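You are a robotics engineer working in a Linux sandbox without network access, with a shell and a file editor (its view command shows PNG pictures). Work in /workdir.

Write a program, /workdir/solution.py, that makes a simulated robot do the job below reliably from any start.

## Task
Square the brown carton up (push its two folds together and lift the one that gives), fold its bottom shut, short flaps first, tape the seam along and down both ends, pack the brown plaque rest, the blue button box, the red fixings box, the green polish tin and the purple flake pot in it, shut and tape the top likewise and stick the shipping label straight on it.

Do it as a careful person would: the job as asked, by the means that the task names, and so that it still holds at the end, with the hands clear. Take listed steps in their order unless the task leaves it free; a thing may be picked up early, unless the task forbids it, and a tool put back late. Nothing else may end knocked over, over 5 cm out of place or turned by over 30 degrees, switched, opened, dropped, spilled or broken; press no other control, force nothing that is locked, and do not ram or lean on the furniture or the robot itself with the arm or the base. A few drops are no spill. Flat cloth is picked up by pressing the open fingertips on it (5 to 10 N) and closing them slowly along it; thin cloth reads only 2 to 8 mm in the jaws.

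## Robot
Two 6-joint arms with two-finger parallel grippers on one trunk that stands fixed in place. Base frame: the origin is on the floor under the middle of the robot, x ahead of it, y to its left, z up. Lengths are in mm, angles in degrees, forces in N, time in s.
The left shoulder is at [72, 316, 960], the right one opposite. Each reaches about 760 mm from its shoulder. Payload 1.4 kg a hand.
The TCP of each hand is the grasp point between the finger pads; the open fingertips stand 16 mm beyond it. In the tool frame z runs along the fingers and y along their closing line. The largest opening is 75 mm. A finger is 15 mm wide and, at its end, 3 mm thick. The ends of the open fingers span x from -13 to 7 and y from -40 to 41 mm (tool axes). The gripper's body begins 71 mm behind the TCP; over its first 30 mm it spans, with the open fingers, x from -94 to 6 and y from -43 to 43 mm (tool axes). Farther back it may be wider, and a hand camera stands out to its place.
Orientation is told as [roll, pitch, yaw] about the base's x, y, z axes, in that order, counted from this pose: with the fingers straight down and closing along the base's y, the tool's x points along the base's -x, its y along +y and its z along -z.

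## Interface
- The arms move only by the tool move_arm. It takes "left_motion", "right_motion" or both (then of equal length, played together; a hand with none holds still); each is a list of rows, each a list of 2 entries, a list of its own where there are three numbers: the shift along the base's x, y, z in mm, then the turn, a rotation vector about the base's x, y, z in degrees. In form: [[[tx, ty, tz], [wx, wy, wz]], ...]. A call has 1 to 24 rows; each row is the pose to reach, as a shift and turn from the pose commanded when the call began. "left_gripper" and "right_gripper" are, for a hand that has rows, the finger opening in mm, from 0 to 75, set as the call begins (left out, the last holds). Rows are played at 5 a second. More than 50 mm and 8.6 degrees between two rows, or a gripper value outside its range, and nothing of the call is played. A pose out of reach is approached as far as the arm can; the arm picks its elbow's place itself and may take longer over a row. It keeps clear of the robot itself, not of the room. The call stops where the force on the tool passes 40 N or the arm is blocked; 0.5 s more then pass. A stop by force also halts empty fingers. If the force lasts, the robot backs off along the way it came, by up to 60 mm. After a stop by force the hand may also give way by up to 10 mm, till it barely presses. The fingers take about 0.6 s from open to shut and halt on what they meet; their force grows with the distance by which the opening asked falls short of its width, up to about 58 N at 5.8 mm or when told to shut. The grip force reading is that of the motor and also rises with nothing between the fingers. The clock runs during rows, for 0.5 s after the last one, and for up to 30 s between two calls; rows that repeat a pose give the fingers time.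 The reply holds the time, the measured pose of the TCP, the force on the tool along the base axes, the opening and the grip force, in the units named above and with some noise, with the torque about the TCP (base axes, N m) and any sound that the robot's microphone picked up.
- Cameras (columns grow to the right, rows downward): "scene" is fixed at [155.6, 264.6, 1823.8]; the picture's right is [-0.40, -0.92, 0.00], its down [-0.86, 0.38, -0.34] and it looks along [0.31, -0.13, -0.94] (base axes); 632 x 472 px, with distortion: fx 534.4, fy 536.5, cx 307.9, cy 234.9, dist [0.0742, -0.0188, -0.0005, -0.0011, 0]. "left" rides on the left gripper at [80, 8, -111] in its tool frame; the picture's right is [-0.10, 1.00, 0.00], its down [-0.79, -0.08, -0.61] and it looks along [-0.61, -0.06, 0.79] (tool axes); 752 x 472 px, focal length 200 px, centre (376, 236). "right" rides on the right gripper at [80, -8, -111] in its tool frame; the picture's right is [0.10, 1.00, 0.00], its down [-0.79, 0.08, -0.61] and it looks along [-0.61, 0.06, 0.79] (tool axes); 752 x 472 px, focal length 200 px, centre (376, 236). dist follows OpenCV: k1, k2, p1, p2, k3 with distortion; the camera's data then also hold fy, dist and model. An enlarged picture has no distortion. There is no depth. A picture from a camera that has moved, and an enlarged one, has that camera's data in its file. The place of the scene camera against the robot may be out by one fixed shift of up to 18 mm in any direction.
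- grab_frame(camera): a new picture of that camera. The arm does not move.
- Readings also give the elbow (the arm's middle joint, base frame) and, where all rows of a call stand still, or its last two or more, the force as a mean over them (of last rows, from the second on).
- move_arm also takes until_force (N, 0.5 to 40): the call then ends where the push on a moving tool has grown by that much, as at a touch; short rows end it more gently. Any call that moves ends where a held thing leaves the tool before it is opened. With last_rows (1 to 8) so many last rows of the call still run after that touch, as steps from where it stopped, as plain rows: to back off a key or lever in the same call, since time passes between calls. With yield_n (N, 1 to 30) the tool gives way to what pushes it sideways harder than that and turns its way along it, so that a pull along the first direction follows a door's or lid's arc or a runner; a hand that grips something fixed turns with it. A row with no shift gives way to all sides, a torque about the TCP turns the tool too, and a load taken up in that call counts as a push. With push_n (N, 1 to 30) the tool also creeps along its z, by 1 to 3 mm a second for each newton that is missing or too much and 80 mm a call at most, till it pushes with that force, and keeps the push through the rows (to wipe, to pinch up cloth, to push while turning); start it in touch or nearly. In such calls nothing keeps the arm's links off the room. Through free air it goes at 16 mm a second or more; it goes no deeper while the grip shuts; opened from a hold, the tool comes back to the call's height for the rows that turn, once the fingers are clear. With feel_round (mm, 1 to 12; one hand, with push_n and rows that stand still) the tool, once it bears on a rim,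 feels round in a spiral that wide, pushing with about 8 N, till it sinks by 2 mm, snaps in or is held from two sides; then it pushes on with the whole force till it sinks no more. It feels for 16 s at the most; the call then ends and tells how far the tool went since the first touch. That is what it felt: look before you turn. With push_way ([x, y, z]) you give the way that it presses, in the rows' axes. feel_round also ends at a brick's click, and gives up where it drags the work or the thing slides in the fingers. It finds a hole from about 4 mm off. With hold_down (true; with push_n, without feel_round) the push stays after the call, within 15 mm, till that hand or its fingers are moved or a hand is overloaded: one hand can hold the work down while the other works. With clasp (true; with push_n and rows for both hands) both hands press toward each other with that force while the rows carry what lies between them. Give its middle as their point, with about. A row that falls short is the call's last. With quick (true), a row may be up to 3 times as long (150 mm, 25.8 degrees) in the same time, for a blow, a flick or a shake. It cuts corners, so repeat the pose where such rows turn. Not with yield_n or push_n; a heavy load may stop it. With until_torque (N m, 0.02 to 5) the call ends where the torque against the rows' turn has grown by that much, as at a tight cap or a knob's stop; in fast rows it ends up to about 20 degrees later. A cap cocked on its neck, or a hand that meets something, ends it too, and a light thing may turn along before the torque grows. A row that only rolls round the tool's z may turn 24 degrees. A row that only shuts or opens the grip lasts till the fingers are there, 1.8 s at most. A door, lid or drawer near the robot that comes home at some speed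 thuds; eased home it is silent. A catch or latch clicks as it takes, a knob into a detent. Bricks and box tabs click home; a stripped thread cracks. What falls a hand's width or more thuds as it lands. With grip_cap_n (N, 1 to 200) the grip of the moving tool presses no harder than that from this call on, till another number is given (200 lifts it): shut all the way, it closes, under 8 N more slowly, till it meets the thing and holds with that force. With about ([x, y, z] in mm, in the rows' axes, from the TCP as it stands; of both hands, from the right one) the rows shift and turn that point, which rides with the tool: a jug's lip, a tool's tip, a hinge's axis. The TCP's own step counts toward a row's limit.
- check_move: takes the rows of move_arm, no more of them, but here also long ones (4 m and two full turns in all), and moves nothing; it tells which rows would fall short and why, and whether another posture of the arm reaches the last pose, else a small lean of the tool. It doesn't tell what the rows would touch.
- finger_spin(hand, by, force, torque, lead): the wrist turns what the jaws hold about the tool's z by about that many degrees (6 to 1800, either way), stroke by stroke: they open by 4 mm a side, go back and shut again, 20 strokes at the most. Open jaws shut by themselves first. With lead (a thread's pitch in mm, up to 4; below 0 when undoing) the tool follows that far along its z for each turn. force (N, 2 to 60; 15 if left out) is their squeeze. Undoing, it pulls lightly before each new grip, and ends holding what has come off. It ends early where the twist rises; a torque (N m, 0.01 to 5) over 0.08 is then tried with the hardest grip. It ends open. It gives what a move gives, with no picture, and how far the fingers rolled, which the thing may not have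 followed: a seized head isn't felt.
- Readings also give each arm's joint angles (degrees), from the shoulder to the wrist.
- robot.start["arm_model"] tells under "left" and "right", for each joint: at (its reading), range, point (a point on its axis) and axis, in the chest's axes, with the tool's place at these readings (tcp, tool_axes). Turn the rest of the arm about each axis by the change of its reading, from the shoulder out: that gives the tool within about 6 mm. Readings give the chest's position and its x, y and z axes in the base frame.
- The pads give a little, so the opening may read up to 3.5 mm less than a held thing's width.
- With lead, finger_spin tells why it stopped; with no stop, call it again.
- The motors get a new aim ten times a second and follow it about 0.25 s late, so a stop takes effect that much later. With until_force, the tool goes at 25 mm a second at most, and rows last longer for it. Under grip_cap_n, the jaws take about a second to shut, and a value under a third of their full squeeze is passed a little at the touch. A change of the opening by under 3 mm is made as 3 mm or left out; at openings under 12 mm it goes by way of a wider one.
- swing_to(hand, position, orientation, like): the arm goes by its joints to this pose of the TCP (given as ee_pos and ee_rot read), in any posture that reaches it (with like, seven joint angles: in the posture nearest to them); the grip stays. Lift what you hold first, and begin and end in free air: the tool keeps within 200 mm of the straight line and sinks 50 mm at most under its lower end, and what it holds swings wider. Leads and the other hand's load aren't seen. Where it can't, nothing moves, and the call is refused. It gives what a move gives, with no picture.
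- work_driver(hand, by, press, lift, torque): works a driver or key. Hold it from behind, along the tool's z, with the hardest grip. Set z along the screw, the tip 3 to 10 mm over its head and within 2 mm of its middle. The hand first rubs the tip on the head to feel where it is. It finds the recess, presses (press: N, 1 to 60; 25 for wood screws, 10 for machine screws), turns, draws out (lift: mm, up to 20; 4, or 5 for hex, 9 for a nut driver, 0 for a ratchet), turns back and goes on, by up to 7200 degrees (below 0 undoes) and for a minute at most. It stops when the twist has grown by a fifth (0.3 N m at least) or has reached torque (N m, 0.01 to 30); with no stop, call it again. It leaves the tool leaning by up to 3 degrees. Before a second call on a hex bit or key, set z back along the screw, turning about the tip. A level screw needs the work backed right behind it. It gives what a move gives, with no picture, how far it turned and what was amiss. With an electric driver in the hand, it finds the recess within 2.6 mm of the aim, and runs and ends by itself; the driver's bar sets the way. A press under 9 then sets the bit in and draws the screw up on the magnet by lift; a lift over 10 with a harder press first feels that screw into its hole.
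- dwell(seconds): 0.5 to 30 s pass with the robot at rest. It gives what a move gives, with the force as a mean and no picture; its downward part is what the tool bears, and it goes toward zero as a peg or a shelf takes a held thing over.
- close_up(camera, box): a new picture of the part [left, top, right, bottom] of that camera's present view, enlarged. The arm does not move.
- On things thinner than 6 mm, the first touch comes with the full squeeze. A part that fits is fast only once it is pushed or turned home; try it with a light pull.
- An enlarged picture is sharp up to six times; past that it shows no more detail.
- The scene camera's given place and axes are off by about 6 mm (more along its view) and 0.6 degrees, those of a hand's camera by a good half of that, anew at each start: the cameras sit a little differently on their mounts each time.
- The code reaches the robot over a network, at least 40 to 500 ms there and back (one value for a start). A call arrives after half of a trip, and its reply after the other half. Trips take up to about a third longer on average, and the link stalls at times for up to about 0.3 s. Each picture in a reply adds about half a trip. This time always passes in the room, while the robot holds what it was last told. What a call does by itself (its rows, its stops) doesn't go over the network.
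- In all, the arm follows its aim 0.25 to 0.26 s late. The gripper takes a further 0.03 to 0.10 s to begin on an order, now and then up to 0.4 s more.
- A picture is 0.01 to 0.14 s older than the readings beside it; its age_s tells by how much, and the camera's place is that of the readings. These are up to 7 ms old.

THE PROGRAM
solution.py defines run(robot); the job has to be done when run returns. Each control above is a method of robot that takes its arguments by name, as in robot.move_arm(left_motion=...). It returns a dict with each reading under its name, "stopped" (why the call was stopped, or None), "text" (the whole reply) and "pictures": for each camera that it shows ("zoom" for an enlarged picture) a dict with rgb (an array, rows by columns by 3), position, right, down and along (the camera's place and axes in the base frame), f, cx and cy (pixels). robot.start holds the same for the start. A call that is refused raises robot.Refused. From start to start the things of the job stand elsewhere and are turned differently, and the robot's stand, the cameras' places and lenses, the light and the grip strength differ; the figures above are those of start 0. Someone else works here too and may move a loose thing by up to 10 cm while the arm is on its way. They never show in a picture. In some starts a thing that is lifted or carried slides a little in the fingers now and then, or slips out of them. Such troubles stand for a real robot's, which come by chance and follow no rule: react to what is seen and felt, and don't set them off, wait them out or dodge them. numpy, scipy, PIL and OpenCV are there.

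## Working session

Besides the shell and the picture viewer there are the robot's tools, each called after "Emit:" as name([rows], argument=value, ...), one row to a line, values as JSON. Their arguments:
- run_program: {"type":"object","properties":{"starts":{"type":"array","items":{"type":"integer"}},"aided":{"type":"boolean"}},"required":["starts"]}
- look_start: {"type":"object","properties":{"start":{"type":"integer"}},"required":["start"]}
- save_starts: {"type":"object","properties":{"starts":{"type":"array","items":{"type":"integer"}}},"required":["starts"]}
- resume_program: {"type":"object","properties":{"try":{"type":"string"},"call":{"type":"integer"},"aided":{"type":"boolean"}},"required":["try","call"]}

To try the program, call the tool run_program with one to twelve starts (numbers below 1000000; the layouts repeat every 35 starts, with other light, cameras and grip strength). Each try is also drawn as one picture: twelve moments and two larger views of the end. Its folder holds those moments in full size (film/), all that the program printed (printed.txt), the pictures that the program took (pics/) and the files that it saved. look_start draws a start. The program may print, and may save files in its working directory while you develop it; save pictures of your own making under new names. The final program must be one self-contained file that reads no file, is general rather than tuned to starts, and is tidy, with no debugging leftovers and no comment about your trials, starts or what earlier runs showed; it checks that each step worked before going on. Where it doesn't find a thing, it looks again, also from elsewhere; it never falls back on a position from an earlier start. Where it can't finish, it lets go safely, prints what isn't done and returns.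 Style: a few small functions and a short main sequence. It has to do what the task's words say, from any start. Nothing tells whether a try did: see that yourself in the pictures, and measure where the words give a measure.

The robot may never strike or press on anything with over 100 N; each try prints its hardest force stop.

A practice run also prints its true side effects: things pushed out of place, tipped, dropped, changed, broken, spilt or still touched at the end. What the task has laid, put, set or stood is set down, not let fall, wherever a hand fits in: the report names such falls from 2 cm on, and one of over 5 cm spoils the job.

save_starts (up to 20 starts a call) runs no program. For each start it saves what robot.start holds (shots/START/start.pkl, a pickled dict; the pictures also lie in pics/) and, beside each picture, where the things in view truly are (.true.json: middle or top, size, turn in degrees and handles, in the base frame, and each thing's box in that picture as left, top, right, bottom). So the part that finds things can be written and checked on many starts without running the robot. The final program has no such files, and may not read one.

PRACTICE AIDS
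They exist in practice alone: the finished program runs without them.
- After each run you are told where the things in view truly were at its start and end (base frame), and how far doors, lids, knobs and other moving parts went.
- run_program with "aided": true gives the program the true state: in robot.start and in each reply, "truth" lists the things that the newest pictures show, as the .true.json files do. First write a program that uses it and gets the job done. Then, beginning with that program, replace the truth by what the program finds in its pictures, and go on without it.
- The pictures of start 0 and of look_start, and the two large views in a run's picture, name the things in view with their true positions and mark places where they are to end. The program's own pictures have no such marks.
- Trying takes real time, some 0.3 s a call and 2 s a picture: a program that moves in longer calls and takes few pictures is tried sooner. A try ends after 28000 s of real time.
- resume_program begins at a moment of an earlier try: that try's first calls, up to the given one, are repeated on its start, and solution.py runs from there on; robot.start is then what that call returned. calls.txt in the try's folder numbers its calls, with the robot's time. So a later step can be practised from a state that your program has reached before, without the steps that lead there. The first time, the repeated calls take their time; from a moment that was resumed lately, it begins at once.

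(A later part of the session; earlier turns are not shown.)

View /workdir/view/m1.png

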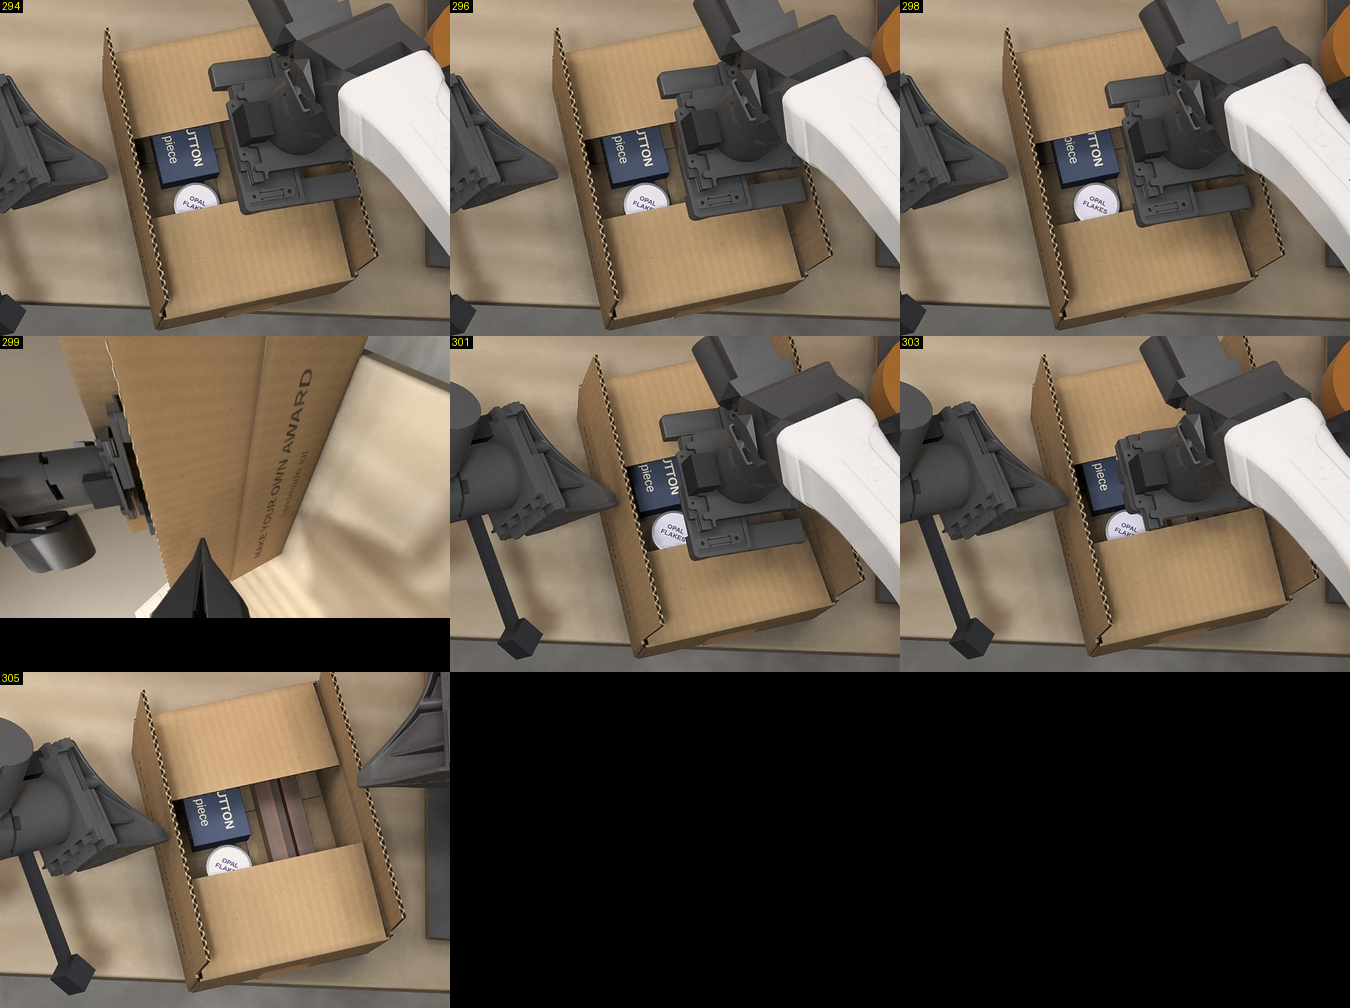

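```bash
cd /workdir; ls dev dev/src; wc -l dev/src/*
```

```text
dev:
__pycache__
ba.py
c1.py
c2.py
c3.py
c4.py
c5.py
c6.py
cal_0.pkl
cal_29.pkl
cal_7.pkl
design.py
dry.py
ed.py
harness.py
k0.py
kin.py
lay.py
lib.py
mk.py
montage.py
off.py
p1.py
p2.py
sh.py
src
t1.py
t10.py
t2.py
t3.py
t4.py
t5.py
t6.py
t7.py
t8.py
t9.py
v1.py
v2.py
v3.py
v4.py
vis.py
xlib.py

dev/src:
1_core.py
2_calib.py
3_vision.py
4_steps.py
5_pack.py
9_main.py
  367 dev/src/1_core.py
  142 dev/src/2_calib.py
  179 dev/src/3_vision.py
  317 dev/src/4_steps.py
  131 dev/src/5_pack.py
    9 dev/src/9_main.py
 1145 total
```

```bash
cd /workdir/dev/src; cat 1_core.py 2_calib.py
```

```text
"""Erects, tapes, packs and labels a carton with two light arms.

Units are mm, degrees and N. Places are in the base frame, with heights counted from the table top.
"""
from collections import namedtuple

import cv2
import numpy as np
from scipy.optimize import least_squares
from scipy.sparse import coo_matrix
from scipy.sparse.csgraph import connected_components
from scipy.spatial.transform import Rotation

X, Y, Z = np.eye(3)
ZERO = np.zeros(3)
SIDE = {"left": 1, "right": -1}
DOWN = np.diag([-1.0, 1.0, -1.0])
TIP, TIP_EDGE = 16 * Z, 16 * Z + 7 * X
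MOST_ROWS = 24


class Failed(Exception):
    """A step did not work."""


class Stopped(Failed):
    """An arm ran into something."""


# ---------------------------------------------------------------- geometry

def vec(*values):
    return np.array(values, float)


def unit(v):
    return v / np.linalg.norm(v, axis=-1, keepdims=True)


def cos(angle):
    return np.cos(np.radians(angle))


def sin(angle):
    return np.sin(np.radians(angle))


def turn(rotation_vector):
    return Rotation.from_rotvec(rotation_vector, degrees=True).as_matrix()


def turn_of(matrix):
    return Rotation.from_matrix(matrix).as_rotvec(degrees=True)


def wrap(angle, period=360):
    return (angle + period / 2) % period - period / 2


class Place(namedtuple("Place", "x y yaw")):
    """Where a thing stands on the table."""

    @property
    def axes(self):
        return turn(self.yaw * Z)

    def at(self, x=0, y=0, z=0):
        return vec(self.x, self.y, 0) + self.axes @ vec(x, y, z)

    def moved(self, x=0, y=0, yaw=0):
        return Place(*self.at(x, y)[:2], self.yaw + yaw)

    def aim(self, point, axes, force=ZERO, at=TIP):
        return Aim(self.at(*point), self.axes @ axes, self.axes @ force, at)

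    def near(self, other, distance, angle=180):
        return np.linalg.norm(self.at() - other.at()) <= distance and abs(wrap(self.yaw - other.yaw)) <= angle


# ---------------------------------------------------------------- arm model

WRIST_TO_TCP = vec(44, 0, 166.3)
SHOULDER, UPPER_ARM, FOREARM, WRIST, ELBOW_BEND = 20, 264, 252.25, 74, 13.765
JOINT_LOW, JOINT_HIGH = vec(-146, -86, 25, -86, 5, -116), vec(171, 116, 173, 86, 175, 116)
JOINT_ROOM = vec(2, 2, 19, 3, 4, 3), vec(2, 2, 2, 3, 4, 3)
JOINT_STIFFNESS = vec(110, 110, 110, 17, 17, 14) * np.radians(1000)

# The tool's point `at` is to be at `point` and to push there with `force`.
Aim = namedtuple("Aim", "point axes force at", defaults=(ZERO, TIP))


def pointing(yaw=0, tilt=0, lean=0):
    """Tool axes: the fingers tilt from straight down toward `yaw`, and lean to the left of that."""
    return turn(yaw * Z) @ turn(lean * X) @ turn(-tilt * Y) @ DOWN


def chain(hand, q):
    """TCP, tool axes, and a point and the direction of each joint's axis."""
    s = SIDE[hand]
    out = vec(cos(q[0]), -s * sin(q[0]), 0)
    across = vec(-out[1], out[0], 0)
    pitch = q[1] + q[2] + q[3]
    links = [vec(60, 300 * s, 960), SHOULDER * out]
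    for length, angle in ((UPPER_ARM, q[1]), (FOREARM, q[1] + q[2] - ELBOW_BEND), (WRIST, pitch), (0, 0)):
        links.append(length * (out * sin(angle) + Z * cos(angle)))
    points = np.cumsum(links, axis=0)
    normal, ahead = out * cos(pitch) - Z * sin(pitch), out * sin(pitch) + Z * cos(pitch)
    z = ahead * sin(q[4]) - s * across * cos(q[4])
    y = across * sin(q[4]) + s * ahead * cos(q[4])
    c, r = cos(q[5]), -s * sin(q[5])
    tool = np.column_stack([c * normal + r * y, c * y - r * normal, z])
    return points[-1] + tool @ WRIST_TO_TCP, tool, points, np.array([-s * Z, across, across, across, -s * normal, -s * z])


def forward(hand, q):
    return chain(hand, q)[:2]


def inverse(hand, tcp, tool):
    s = SIDE[hand]
    wrist = tcp - tool @ WRIST_TO_TCP - vec(60, 300 * s, 960)
    azimuth = np.degrees(np.arctan2(wrist[1], wrist[0]))
    pitch, lean, roll = Rotation.from_matrix(turn(-azimuth * Z) @ tool).as_euler("YXZ", degrees=True)
    pitch = wrap(pitch - 150) + 150
    out, up = np.hypot(*wrist[:2]) - SHOULDER - WRIST * sin(pitch), wrist[2] - WRIST * cos(pitch)
    elbow = (out ** 2 + up ** 2 - UPPER_ARM ** 2 - FOREARM ** 2) / (2 * UPPER_ARM * FOREARM)
    elbow = np.degrees(np.arccos(np.clip(elbow, -1, 1)))
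    lift = np.degrees(np.arctan2(out, up) - np.arctan2(FOREARM * sin(elbow), UPPER_ARM + FOREARM * cos(elbow)))
    elbow += ELBOW_BEND
    return vec(-s * azimuth, lift, elbow, pitch - lift - elbow, 90 - s * lean, -s * roll)


def torques(hand, q, force, at):
    tcp, tool, points, directions = chain(hand, q)
    return (np.cross(tcp + tool @ at - points, force) * directions).sum(1)


def sag(hand, q):
    """Play and bending of the joints under the hand's weight."""
    lever = torques(hand, q, -Z, vec(-44, 0, -130))
    return vec(0, 0, 0, .2, .3, 0) * np.tanh(lever / 15) + vec(0, .3, .2, 0, 0, 0) * lever / 300


# ---------------------------------------------------------------- cameras

class View:
    """A picture with its camera's data."""
    joints, opening = None, 0

    def __init__(self, camera, picture):
        self.camera, self.rgb = camera, np.asarray(picture["rgb"], np.uint8)
        self.focal = vec(picture["f"], picture.get("fy", picture["f"]))
        self.centre = vec(picture["cx"], picture["cy"]) - .5
        self.lens = vec(*picture.get("dist", [0] * 5))
        self.size = vec(*self.rgb.shape[1::-1])
        self.eye = vec(*picture["position"])
        self.axes = Rotation.from_matrix(np.column_stack([picture[k] for k in ("right", "down", "along")])).as_matrix()

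    def pixels(self, points):
        d = (points - self.eye) @ self.axes
        depth = np.maximum(d[..., 2], 1e-3)
        x, y = d[..., 0] / depth, d[..., 1] / depth
        if self.lens.any():
            k1, k2, p1, p2, k3 = self.lens
            r = np.minimum(x * x + y * y, 1.5)
            gain = 1 + r * (k1 + r * (k2 + r * k3))
            x, y = x * gain + 2 * p1 * x * y + p2 * (r + 2 * x * x), y * gain + 2 * p2 * x * y + p1 * (r + 2 * y * y)
        return np.clip(np.stack([x, y], -1) * self.focal + self.centre, -1e4, 1e4).astype(np.float32)

    def shows(self, pixels):
        """Which pixels lie in the picture and are not hidden by the camera's own hand."""
        u, v = pixels[..., 0], pixels[..., 1]
        shown = (u >= 1) & (v >= 1) & (u <= self.size[0] - 2) & (v <= self.size[1] - 2)
        if self.camera in SIDE:
            x, y = (u - self.centre[0]) / self.focal[0], (v - self.centre[1]) / self.focal[1]
            shown &= (y < -.15) | (abs(x) > .17 + self.opening / 290 + .7 * y)
        return shown


def sample(image, pixels):
    return cv2.remap(image, pixels, None, cv2.INTER_LINEAR, borderMode=cv2.BORDER_REPLICATE)


# ---------------------------------------------------------------- the robot, with its errors taken out

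class Rig:
    def __init__(self, robot):
        self.robot, self.reply, self.heard = robot, robot.start, ""
        self.table = 740 * Z
        self.errors = {"left": np.zeros(12), "right": np.zeros(12), "scene": np.zeros(6)}
        self.load = {hand: (0, ZERO) for hand in SIDE}
        self.wide = {camera: View(camera, picture) for camera, picture in robot.start["pictures"].items()}
        self.mount = {}
        for hand in SIDE:
            tcp, tool = self.read_pose(hand)
            self.mount[hand] = tool.T @ (self.wide[hand].eye - tcp), tool.T @ self.wide[hand].axes
        self.take_over()

    def call(self, control, **arguments):
        try:
            reply = getattr(self.robot, control)(**arguments)
        except self.robot.Refused as refusal:
            raise Stopped(f"{control} was refused: {refusal}")
        if "left_ee_pos" in reply:
            self.reply = reply
        self.heard += " ".join(line for line in reply.get("text", "").split("\n") if "heard" in line)
        return reply

    def read_pose(self, hand):
        tool = Rotation.from_euler("xyz", self.reply[hand + "_ee_rot"], degrees=True).as_matrix() @ DOWN
        return vec(*self.reply[hand + "_ee_pos"]), tool

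    def read_joints(self, hand):
        return np.delete(self.reply[hand + "_joint angles"], 2)

    def width(self, hand):
        return self.reply[hand + "_width"]

    def true_pose(self, hand, q):
        tcp, tool = forward(hand, q + self.errors[hand][:6] + sag(hand, q))
        return tcp - self.table, tool

    def where(self, hand, at=TIP):
        tcp, tool = self.true_pose(hand, self.read_joints(hand))
        return tcp + tool @ at

    def posture(self, hand, q):
        tcp, tool = self.true_pose(hand, q)
        return Aim(tcp + tool @ TIP, tool)

    def take_over(self):
        """Goes on from where the arms are."""
        self.joints = {hand: self.read_joints(hand) for hand in SIDE}
        self.sent = {hand: self.read_pose(hand) for hand in SIDE}
        self.aim = {hand: self.posture(hand, self.joints[hand]) for hand in SIDE}
        self.adrift = True

    def room(self, hand, aim):
        """How far the joints stay from their limits at this aim."""
        q = inverse(hand, aim.point + self.table - aim.axes @ aim.at, aim.axes) - self.errors[hand][:6]
        return min((q - JOINT_LOW - JOINT_ROOM[0]).min(), (JOINT_HIGH - JOINT_ROOM[1] - q).min())

    def solve(self, hand, aim):
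        """The joint command for an aim. Out of reach, the tool leans and the point is kept."""
        point, offset = aim.point + self.table, self.errors[hand][:6]
        low, high = JOINT_LOW + JOINT_ROOM[0] + offset, JOINT_HIGH - JOINT_ROOM[1] + offset

        def miss(q):
            tcp, tool = forward(hand, q)
            return np.r_[tcp + tool @ aim.at - point, .3 * turn_of(tool @ aim.axes.T)]

        q = inverse(hand, point - aim.axes @ aim.at, aim.axes)
        if (q < low).any() or (q > high).any():
            q = least_squares(miss, np.clip(q, low + 1, high - 1), bounds=(low, high), ftol=1e-4).x
        weight, middle = self.load[hand]
        give = (torques(hand, q, aim.force, aim.at) + torques(hand, q, weight * Z, middle)) / JOINT_STIFFNESS
        return np.clip(q - offset - sag(hand, q) + give, JOINT_LOW, JOINT_HIGH)

    def play(self, paths, grip=None, rest=0, **options):
        """Runs through lists of joint commands, of one length for both hands."""
        rows = {hand: [] for hand in paths}
        for goals in zip(*paths.values()):
            count = 1
            while True:
                leg = {hand: [forward(hand, q) for q in np.linspace(self.joints[hand], goal, count + 1)]
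                       for hand, goal in zip(paths, goals)}
                longest = max(stride(a, b, 44, 8) for poses in leg.values() for a, b in zip(poses, poses[1:]))
                if longest <= 1:
                    break
                count = int(np.ceil(count * longest))
            for hand, goal in zip(paths, goals):
                rows[hand] += leg[hand][1:]
                self.joints[hand] = goal
        rows = {hand: poses + poses[-1:] * rest for hand, poses in rows.items()}
        for first in range(0, max(map(len, rows.values())), MOST_ROWS):
            arguments = dict(options)
            for hand in rows:
                (tcp, tool), part = self.sent[hand], rows[hand][first:first + MOST_ROWS]
                arguments[hand + "_motion"] = [[(p - tcp).tolist(), turn_of(r @ tool.T).tolist()] for p, r in part]
                if grip is not None and first == 0:
                    arguments[hand + "_gripper"] = float(grip)
                self.sent[hand] = part[-1]
            self.check(self.call("move_arm", **arguments))

    def check(self, reply):
        self.adrift |= "out of reach" in reply["text"]
        if reply["stopped"]:
            self.take_over()
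            raise Stopped(reply["stopped"])

    def move(self, left=(), right=(), step=40, **options):
        """Moves along straight lines through each hand's aims, by at most `step` a row."""
        ways = {hand: way for hand, way in zip(SIDE, (left, right)) if way}
        paths = {hand: [] for hand in ways}
        for i in range(max(map(len, ways.values()))):
            legs = {}
            for hand, way in ways.items():
                old, new = self.aim[hand], way[min(i, len(way) - 1)]
                legs[hand] = old._replace(point=old.point + old.axes @ (new.at - old.at)), new
                self.aim[hand] = new
            count = max(1, int(np.ceil(max(stride(*leg, step, 7) for leg in legs.values()))))
            for hand, leg in legs.items():
                paths[hand] += [self.solve(hand, between(*leg, (k + 1) / count)) for k in range(count)]
        self.play(paths, **options)

    def both(self, aim, stages, **options):
        """Moves both hands through aim(hand, *stage)."""
        self.move(*([aim(hand, *stage) for stage in stages] for hand in SIDE), **options)

    def swing(self, grip=None, rest=0, **aims):
        """Goes through free air by the joints."""
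        self.aim.update(aims)
        self.play({hand: [self.solve(hand, aim)] for hand, aim in aims.items()}, grip, rest)

    def grip(self, hand, opening, force=200):
        self.move(**{hand: [self.aim[hand]]}, grip=opening, grip_cap_n=force, rest=4)
        return self.width(hand)

    def wait(self, seconds):
        self.call("dwell", seconds=seconds)

    def shifted(self, hand, *shifts):
        return [self.aim[hand]._replace(point=self.aim[hand].point + shift, force=ZERO) for shift in shifts]

    def settle(self):
        """After a stop, makes the commanded poses known again by absolute moves on the spot."""
        if self.adrift:
            self.adrift = False
            for hand, q in self.joints.items():
                tcp, tool = self.sent[hand] = forward(hand, q)
                angles = Rotation.from_matrix(tool @ DOWN).as_euler("xyz", degrees=True)
                self.check(self.call("swing_to", hand=hand, position=tcp.tolist(), orientation=angles.tolist(),
                                     like=np.insert(q, 2, 0).tolist()))

    def camera_pose(self, camera, q, errors):
        if camera == "scene":
            return self.wide[camera].eye + errors[:3] - self.table, turn(errors[3:]) @ self.wide[camera].axes
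        tcp, tool = forward(camera, q + errors[:6] + sag(camera, q))
        eye, frame = self.mount[camera]
        return tcp + tool @ (eye + errors[6:9]) - self.table, tool @ turn(errors[9:]) @ frame

    def look(self, camera, points=None):
        """A new picture, enlarged to the part that holds these points."""
        q = self.read_joints(camera) if camera in SIDE else None
        eye, frame = self.camera_pose(camera, q, self.errors[camera])
        if points is None:
            view = View(camera, self.call("grab_frame", camera=camera)["pictures"][camera])
        else:
            wide, d = self.wide[camera], (points - eye) @ frame
            pixels = np.clip(d[:, :2] / np.maximum(d[:, 2:], 1) * wide.focal + wide.centre, 0, wide.size)
            half = wide.size * np.clip((np.ptp(pixels, axis=0) / wide.size).max(), 1 / 6, .98) / 2
            middle = np.clip((pixels.min(0) + pixels.max(0)) / 2, half, wide.size - half)
            box = np.r_[middle - half, middle + half].astype(int).tolist()
            view = View(camera, self.call("close_up", camera=camera, box=box)["pictures"]["zoom"])
        view.eye, view.axes, view.joints, view.opening = eye, frame, q, self.reply.get(camera + "_width", 0)
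        return view


def stride(a, b, distance, angle):
    return max(np.linalg.norm(b[0] - a[0]) / distance, np.linalg.norm(turn_of(b[1] @ a[1].T)) / angle)


def between(a, b, share):
    return Aim(a.point + share * (b.point - a.point), turn(share * turn_of(b.axes @ a.axes.T)) @ a.axes,
               a.force + share * (b.force - a.force), b.at)


# ---------------------------------------------------------------- self-calibration

SURVEY = [(-25, 35, 70, 65, 55, 5), (-15, -15, 135, 25, 75, -90), (15, 15, 100, 60, 75, -95),
          (35, 15, 110, 55, 130, -105), (30, -15, 135, 10, 120, -100), (35, -10, 75, 60, 105, -95),
          (5, 20, 75, 75, 70, 35), (15, 35, 70, 70, 105, 80), (5, 25, 100, 55, 40, 95), (0, 15, 130, -25, 40, 100)]
ARM_ERRORS = [2, .3, .3, 3, 3, 3] + [3] * 3 + [.3] * 3
SCENE_ERRORS = [15] * 3 + [1] * 3
FEATURE_PLANES = [(vec(800, 650, 17), -X, 1300, 620), (vec(870, 400, 310), -unit(vec(.53, 0, 1)), 900, 420)]


def features(view, corner, down, width, height):
    """SIFT features of the view as redrawn on a plane: place on it, descriptor, and ray in the camera."""
    pixels = view.pixels(corner - np.arange(width)[None, :, None] * Y + np.arange(height)[:, None, None] * down)
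    grey = sample(cv2.cvtColor(view.rgb, cv2.COLOR_RGB2GRAY), pixels)
    a, b = np.gradient(pixels[::4, ::4], 4, axis=(0, 1))
    sharp = abs(a[..., 0] * b[..., 1] - a[..., 1] * b[..., 0]) > .2 * np.sqrt((a * a + b * b).sum(-1))
    mask = cv2.erode(np.uint8(sharp & view.shows(pixels[::4, ::4])), np.ones((5, 5)))
    sift = cv2.SIFT_create(contrastThreshold=.015, edgeThreshold=8)
    found = sift.detect(grey, cv2.resize(mask, (width, height)))
    keys = {(round(k.pt[0]), round(k.pt[1])): k for k in found if 2.5 < k.size < 16}.values()
    if len(keys) < 3:
        return None
    for key in keys:
        key.angle = 0
    keys, descriptors = sift.compute(grey, list(keys))
    spots = np.array([key.pt for key in keys]) - .25
    return spots, descriptors, unit((corner - spots[:, :1] * Y + spots[:, 1:] * down - view.eye) @ view.axes)


def distances(a, b):
    return np.sqrt(np.maximum((a * a).sum(1)[:, None] + (b * b).sum(1) - 2 * a @ b.T, 0))


def matches(a, b):
    """Pairs of features that look alike and whose neighbours moved alike."""
    unlike = np.where(distances(a[0], b[0]) < 110, distances(a[1], b[1]), 1e4)
    partner, ranked = unlike.argmin(1), np.sort(unlike, axis=1)
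    mutual = unlike.argmin(0)[partner] == np.arange(len(partner))
    own = np.flatnonzero(mutual & (ranked[:, 0] < np.minimum(.6 * ranked[:, 1], 200)))
    shift, apart = a[0][own] - b[0][partner[own]], distances(a[0][own], a[0][own])
    own = own[((distances(shift, shift) < 1.5 + .08 * apart) & (apart < 90)).sum(1) >= 3]
    return np.column_stack([own, partner[own]])


def sightings(views):
    """For features seen three times or more: index of the view, index of the feature, ray."""
    seen_in, rays, pairs = [], [], [np.zeros((0, 2), int)]
    for plane in FEATURE_PLANES:
        earlier = []
        for i, view in enumerate(views):
            found = features(view, *plane)
            if found:
                pairs += [matches(found, other) + (len(rays), first) for first, other in earlier]
                earlier.append((len(rays), found))
                rays += list(found[2])
                seen_in += [i] * len(found[2])
    pairs = np.concatenate(pairs)
    if len(pairs) < 100:
        raise Failed("the cameras show too little to calibrate the arms")
    feature = connected_components(coo_matrix((np.ones(len(pairs)), pairs.T), (len(rays),) * 2), directed=False)[1]
    keep = np.bincount(feature)[feature] >= 3
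    return np.array(seen_in)[keep], np.unique(feature[keep], return_inverse=True)[1], np.array(rays)[keep]


def sums(index, values):
    total = np.zeros((index.max() + 1,) + values.shape[1:])
    np.add.at(total, index, values)
    return total


def across(directions):
    return np.eye(3) - directions[:, :, None] * directions[:, None, :]


def triangulate(feature, eyes, rays, weight, tolerance):
    """Points nearest to their rays, with a robust weight for each ray."""
    for _ in range(3):
        pull = across(rays) * weight[:, None, None]
        points = np.linalg.solve(sums(feature, pull) + 1e-9 * np.eye(3), sums(feature, pull @ eyes[..., None]))[..., 0]
        reach = np.maximum(np.linalg.norm(points[feature] - eyes, axis=1), 100)
        miss = 1000 * np.linalg.norm(unit(points[feature] - eyes) - rays, axis=1)
        weight = (1000 / reach / (1 + (miss / tolerance) ** 2)) ** 2
    return points, weight, reach, miss


def adjust(rig, views):
    """Bundle adjustment of joint offsets and camera mounts. Gives the well-seen feature points."""
    seen_in, feature, rays = sightings(views)
    spread = vec(*ARM_ERRORS * 2, *SCENE_ERRORS, *[.1] * 6 * len(views))
    columns = {"left": np.arange(12), "right": np.arange(12, 24), "scene": np.arange(24, 30)}
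    state, weight = np.zeros(len(spread)), np.ones(len(rays))
    for tolerance in (40, 20, 10, 10, 5, 5, 3, 3, 3, 2, 2, 2):
        poses, slopes = [], np.zeros((len(views), 6, len(state)))
        for i, view in enumerate(views):
            shared, own = columns[view.camera], np.arange(6) + 30 + 6 * i
            errors = state[shared]
            errors[:6] += state[own] * (view.camera in SIDE)
            poses.append(rig.camera_pose(view.camera, view.joints, errors))
            for column, nudge in zip(shared, np.eye(len(shared)) / 100):
                eye, frame = rig.camera_pose(view.camera, view.joints, errors + nudge)
                slopes[i, :, column] = 100 * np.r_[eye - poses[i][0], np.radians(turn_of(frame @ poses[i][1].T))]
            slopes[i][:, own] = slopes[i][:, shared[:6]] * (view.camera in SIDE)
        eyes, frames = (np.array(part)[seen_in] for part in zip(*poses))
        directions = (frames @ rays[..., None])[..., 0]
        points, weight, reach, miss = triangulate(feature, eyes, directions, weight, tolerance)
        towards = unit(points[feature] - eyes)
        by_point, root = across(towards), np.sqrt(weight)[:, None, None]
        by_pose = np.concatenate([-by_point, np.cross(np.eye(3), directions[:, None]) * reach[:, None, None]], 2)
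        system = root * np.concatenate([by_pose @ slopes[seen_in], ((towards - directions) * reach[:, None])[..., None]], 2)
        stiffness = sums(feature, by_point * root ** 2) + 1e-9 * np.eye(3)
        system -= root * by_point @ np.linalg.solve(stiffness, sums(feature, root * by_point @ system))[feature]
        system = system.reshape(-1, len(state) + 1)
        normal = system.T @ system
        state -= np.linalg.solve(normal[:-1, :-1] + np.diag(spread ** -2), normal[:-1, -1] + state / spread ** 2)
    if np.median(miss) > 5:
        raise Failed("the pictures do not agree with the arms' readings")
    rig.errors = {camera: state[index] for camera, index in columns.items()}
    return points[np.linalg.inv(stiffness)[:, 2, 2] < 1]


def survey(rig):
    """Pictures of the table from many postures of both arms."""
    views = []
    for q in SURVEY:
        rig.swing(grip=0, rest=2, **{hand: rig.posture(hand, vec(*q)) for hand in SIDE})
        rig.settle()
        views += [rig.look(hand) for hand in SIDE]
    stand_back(rig)
    views += [rig.look(camera) for camera in ("left", "right", "scene")]
    return views + [rig.look("scene", np.array([(x, y + side, 0) for x in (300, 750) for side in (-200, 200)]))
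                    for y in (-380, 0, 380)]


def watching(hand, y=0):
    return Aim(vec(320, y + 290 * SIDE[hand], 290), pointing(-50 * SIDE[hand], 35))


def stand_back(rig, y=0):
    rig.swing(rest=1, **{hand: watching(hand, y) for hand in SIDE})
    rig.settle()
```

```bash
cd /workdir/dev/src; cat 3_vision.py
```

```text
# ---------------------------------------------------------------- shapes: lists of (corners, colour)

def rectangle(length, width, z, x=0, y=0, colour=None):
    return vec(x, y, z) + vec((1, 1, 0), (-1, 1, 0), (-1, -1, 0), (1, -1, 0)) * (length / 2, width / 2, 0), colour


def disc(length, width, z, x=0, y=0, colour=None):
    return vec(*[(x + length / 2 * cos(a), y + width / 2 * sin(a), z) for a in range(0, 360, 15)]), colour


def line(*ends):
    return vec(*ends), None


LENGTH, WIDTH, DEPTH, FLAP, CARD, TAPE = 240, 170, 101, 85, 3.5, 48
BOARD, GUN_HEIGHT, LABEL_HEIGHT = 15, 44, 90
OPEN, SHUT = (0, 0), (90, 90)
WHITE, DARK, RED, ORANGE = (238, 234, 230), (75, 72, 72), (215, 60, 45), (205, 120, 45)

FLAT_CARTON = [rectangle(271, 410, 11), line((50, 35, 13), (135, 35, 13)), line((-50, 35, 13), (-135, 35, 13))]
PACKING_BOARD = [rectangle(340, 280, BOARD, colour=DARK)]
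GUN = [disc(108, 108, 68, 39, 10, ORANGE), disc(108, 108, 20, 39, 10), disc(74, 74, 71, 39, 10, RED),
       disc(24, 24, 69, 142, -47), rectangle(121, 21, 58, -92.5, -18, RED), rectangle(121, 21, 30, -92.5, -18)]

Item = namedtuple("Item", "name outline length width height top side")
ITEMS = [Item("brown plaque rest", rectangle, 130, 42, 24, (125, 85, 60), (90, 55, 40)),
         Item("blue button box", rectangle, 100, 56, 28, (75, 98, 140), (45, 62, 95)),
         Item("red fixings box", rectangle, 62, 42, 30, (235, 85, 70), (165, 45, 35)),
         Item("green polish tin", disc, 52, 52, 22, (70, 170, 105), None),
         Item("purple flake pot", disc, 43, 43, 38, WHITE, (85, 60, 115))]


def item_shape(item, floor=BOARD):
    return [item.outline(item.length, item.width, floor + z, colour=colour)
            for z, colour in ((item.height, item.top), (0, item.side))]


def label_shape(height):
    return [rectangle(114, 76, height, colour=WHITE)]


def standing(floor, upper=OPEN, shear=90):
    """The carton with its length along y and its walls from `floor` up; `upper` holds the short and long flaps' folds."""
    short, long = (WIDTH + CARD) / 2 * vec(sin(shear), -cos(shear), 0), (LENGTH + CARD) / 2 * Y
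    ring = vec(short + long, long - short, -short - long, short - long) + (floor + DEPTH) * Z
    faces = []
    for a, b, fold in zip(ring, np.roll(ring, -1, 0), upper * 2):
        flap = FLAP * (np.cross(Z, unit(b - a)) * sin(fold) + Z * cos(fold))
        faces += [(vec(a, b, b + way, a + way), None) for way in (-(floor + DEPTH) * Z, flap)]
    return faces


def taped(floor):
    return standing(floor, SHUT) + [rectangle(TAPE, LENGTH + 2 * CARD, floor + DEPTH + CARD)]


def lying(faces, middle, shear=90):
    """The standing carton, tipped toward the robot; the height `middle` comes to x = 0."""
    return [((corners - middle * Z) @ turn(90 * Y) + (WIDTH / 2 * sin(shear) + CARD) * Z - WIDTH / 2 * cos(shear) * Y, None)
            for corners, _ in faces]


# ---------------------------------------------------------------- finding things

def overhead(views, height, middle=(480, 0), reach=(400, 720), size=2):
    """The median of all views, redrawn from straight above for things of this height."""
    rows, columns = (np.arange(-r, r + size, size) for r in reach)
    grid = np.stack(np.broadcast_arrays(middle[0] - rows[:, None], middle[1] - columns, height), -1)
    layers, count = [], 0
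    for view in views:
        pixels = view.pixels(grid)
        shown = view.shows(pixels)[..., None]
        layers.append(np.where(shown, sample(view.rgb, pixels), 255))
        count = count + shown
    rgb = np.take_along_axis(np.sort(layers, axis=0), count[None] // 2, axis=0)[0]
    return View("overhead", dict(rgb=rgb, position=(*middle, height + 1e5), right=-Y, down=-X, along=-Z,
                                 f=1e5 / size, cx=len(columns) / 2, cy=len(rows) / 2))


def blurred(image, sigma):
    return cv2.GaussianBlur(image, (0, 0), max(sigma, .7))


def edge_field(rgb):
    """Direction (as a doubled angle) and local distinctness of edges."""
    tones = blurred(np.sqrt(np.float32(rgb)), 1)
    down, right = np.gradient(tones - .6 * tones.mean(2, keepdims=True), axis=(0, 1))
    energy = (right ** 2 + down ** 2).sum(2)
    field = np.dstack([(right ** 2 - down ** 2).sum(2), 2 * (right * down).sum(2)])
    return field / (blurred(energy, 3) + 4 * np.median(energy) + 1e-4)[..., None]


def hue(rgb):
    total = np.sum(rgb, -1, keepdims=True, dtype=np.float32) + 30
    return np.concatenate([np.float32(rgb) / total, .15 * np.log(total)], -1)


def unhidden(points, eye, faces):
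    seen, rays = np.ones(len(points), bool), unit(eye - points)
    for corners, _ in faces:
        if len(corners) > 2:
            sides = unit(np.roll(corners, -1, 0) - corners)
            normal = unit(np.cross(sides[0], sides[1]))
            reach = (corners[0] - points) @ normal / (rays @ normal + 1e-9)
            inset = np.cross(sides, (points + rays * reach[:, None])[:, None] - corners) @ normal
            seen &= (reach < 2) | (inset.min(1) < 2)
    return seen


def evidence(view, faces, place, grain):
    """What the view should show of a shape near this place: (points, their tangents or None, map to read them in)."""
    eye = (view.eye - place.at()) @ place.axes
    blur = .6 * grain * view.focal[0] / np.linalg.norm(eye - faces[0][0].mean(0))
    sides = [(a, b - a) for corners, _ in faces for a, b in zip(corners, np.roll(corners, -1, 0))]
    spacing = sum(np.linalg.norm(side) for _, side in sides) / (150 if grain > 4 else 500)
    points, tangents = np.swapaxes([(a + side * (i + .5) / n, unit(side)) for a, side in sides
                                    for n in [1 + int(np.linalg.norm(side) / spacing)] for i in range(n)], 0, 1)
    seen = unhidden(points, eye, faces)
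    yield points[seen], tangents[seen], blurred(edge_field(view.rgb), blur) * max(1, blur / 1.5)
    for corners, colour in faces:
        if colour:
            rim = np.r_[corners, (corners + np.roll(corners, 1, 0)) / 2] if len(corners) == 4 else corners[::2]
            points = np.concatenate([rim + share * (rim.mean(0) - rim) for share in (.15, .3, .6)])
            alike = np.exp(-((hue(view.rgb) - hue(colour)) ** 2).sum(2) / .09 ** 2)
            yield points[unhidden(points, eye, faces)], None, blurred(alike, blur)


def search(views, faces, guess, reach, twist, grain):
    """The best of the places on a grid round the guess, and how well the views bear it out."""
    radius = max(np.hypot(*corners[:, :2].T).max() for corners, _ in faces)
    xs, ys, yaws = (np.linspace(-r, r, 1 + 2 * int(np.ceil(r / step)))
                    for r, step in ((reach, grain), (reach, grain), (twist, np.degrees(1.3 * grain / radius))))
    shifts = np.stack(np.meshgrid(xs, ys, 0), -1).reshape(-1, 1, 3) + guess.at()
    totals, counts = np.zeros((2, len(yaws), len(shifts))), np.ones((2, len(yaws), len(shifts)))
    for view in views:
        for points, tangents, chart in evidence(view, faces, guess, grain):
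            for i, yaw in enumerate(yaws if len(points) else []):
                frame = turn((guess.yaw + yaw) * Z).T
                pixels = view.pixels(points @ frame + shifts)
                values, shown = sample(chart, pixels), view.shows(pixels)
                if tangents is not None:
                    u, v = unit(view.pixels((points + tangents) @ frame + guess.at()) - pixels[len(shifts) // 2] + 1e-6).T
                    values = values[..., 0] * (v * v - u * u) - values[..., 1] * 2 * u * v
                totals[int(tangents is None), i] += (values * shown).sum(1)
                counts[int(tangents is None), i] += shown.sum(1)
    scores = (totals / counts.max((1, 2), keepdims=True)).sum(0)
    i, k = np.unravel_index(scores.argmax(), scores.shape)
    return Place(*shifts[k, 0, :2], guess.yaw + yaws[i]), scores[i, k]


def fit(views, faces, guess, reach, twist):
    """Where the shape lies, within `reach` and `twist` of the guess, and how sure that is."""
    radius = max(np.hypot(*corners[:, :2].T).max() for corners, _ in faces)
    for grain in (7, 2.3, .7):
        guess, score = search(views, faces, guess, reach, twist, grain)
        reach, twist = 1.3 * grain, min(twist, np.degrees(1.7 * grain / radius))
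    return guess, score


def best_fit(views, shapes, guess, reach, twist):
    """Of a thing's possible shapes by state: the state that the views show, the place, and how sure that is."""
    return max(((state, *fit(views, faces, guess, reach, twist)) for state, faces in shapes.items()), key=lambda f: f[2])


def locate(rig, name, shapes, guess, hands=SIDE, reach=115, twist=15):
    """Looks for a thing near the guess, then more widely and from elsewhere. Gives its state and its place."""
    faces = sum(shapes.values(), [])
    corners = np.concatenate([corners for corners, _ in faces]) @ guess.axes.T + guess.at()
    for shift in (vec(-30, 0, 50), vec(70, 0, 20), None):
        region = np.concatenate([corners + .7 * reach * way for way in (X, -X, Y, -Y)])
        state, place, score = best_fit([rig.look(camera, region) for camera in ("scene", *hands)], shapes, guess, reach, twist)
        if score > (.8 if any(colour for _, colour in faces) else .4):
            return state, place
        if shift is not None:
            rig.move(**{hand: rig.shifted(hand, shift) for hand in hands}, rest=1)
            reach, twist = reach + 60, min(2.5 * twist, 90)
    raise Failed(f"the {name} is not to be seen")
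```

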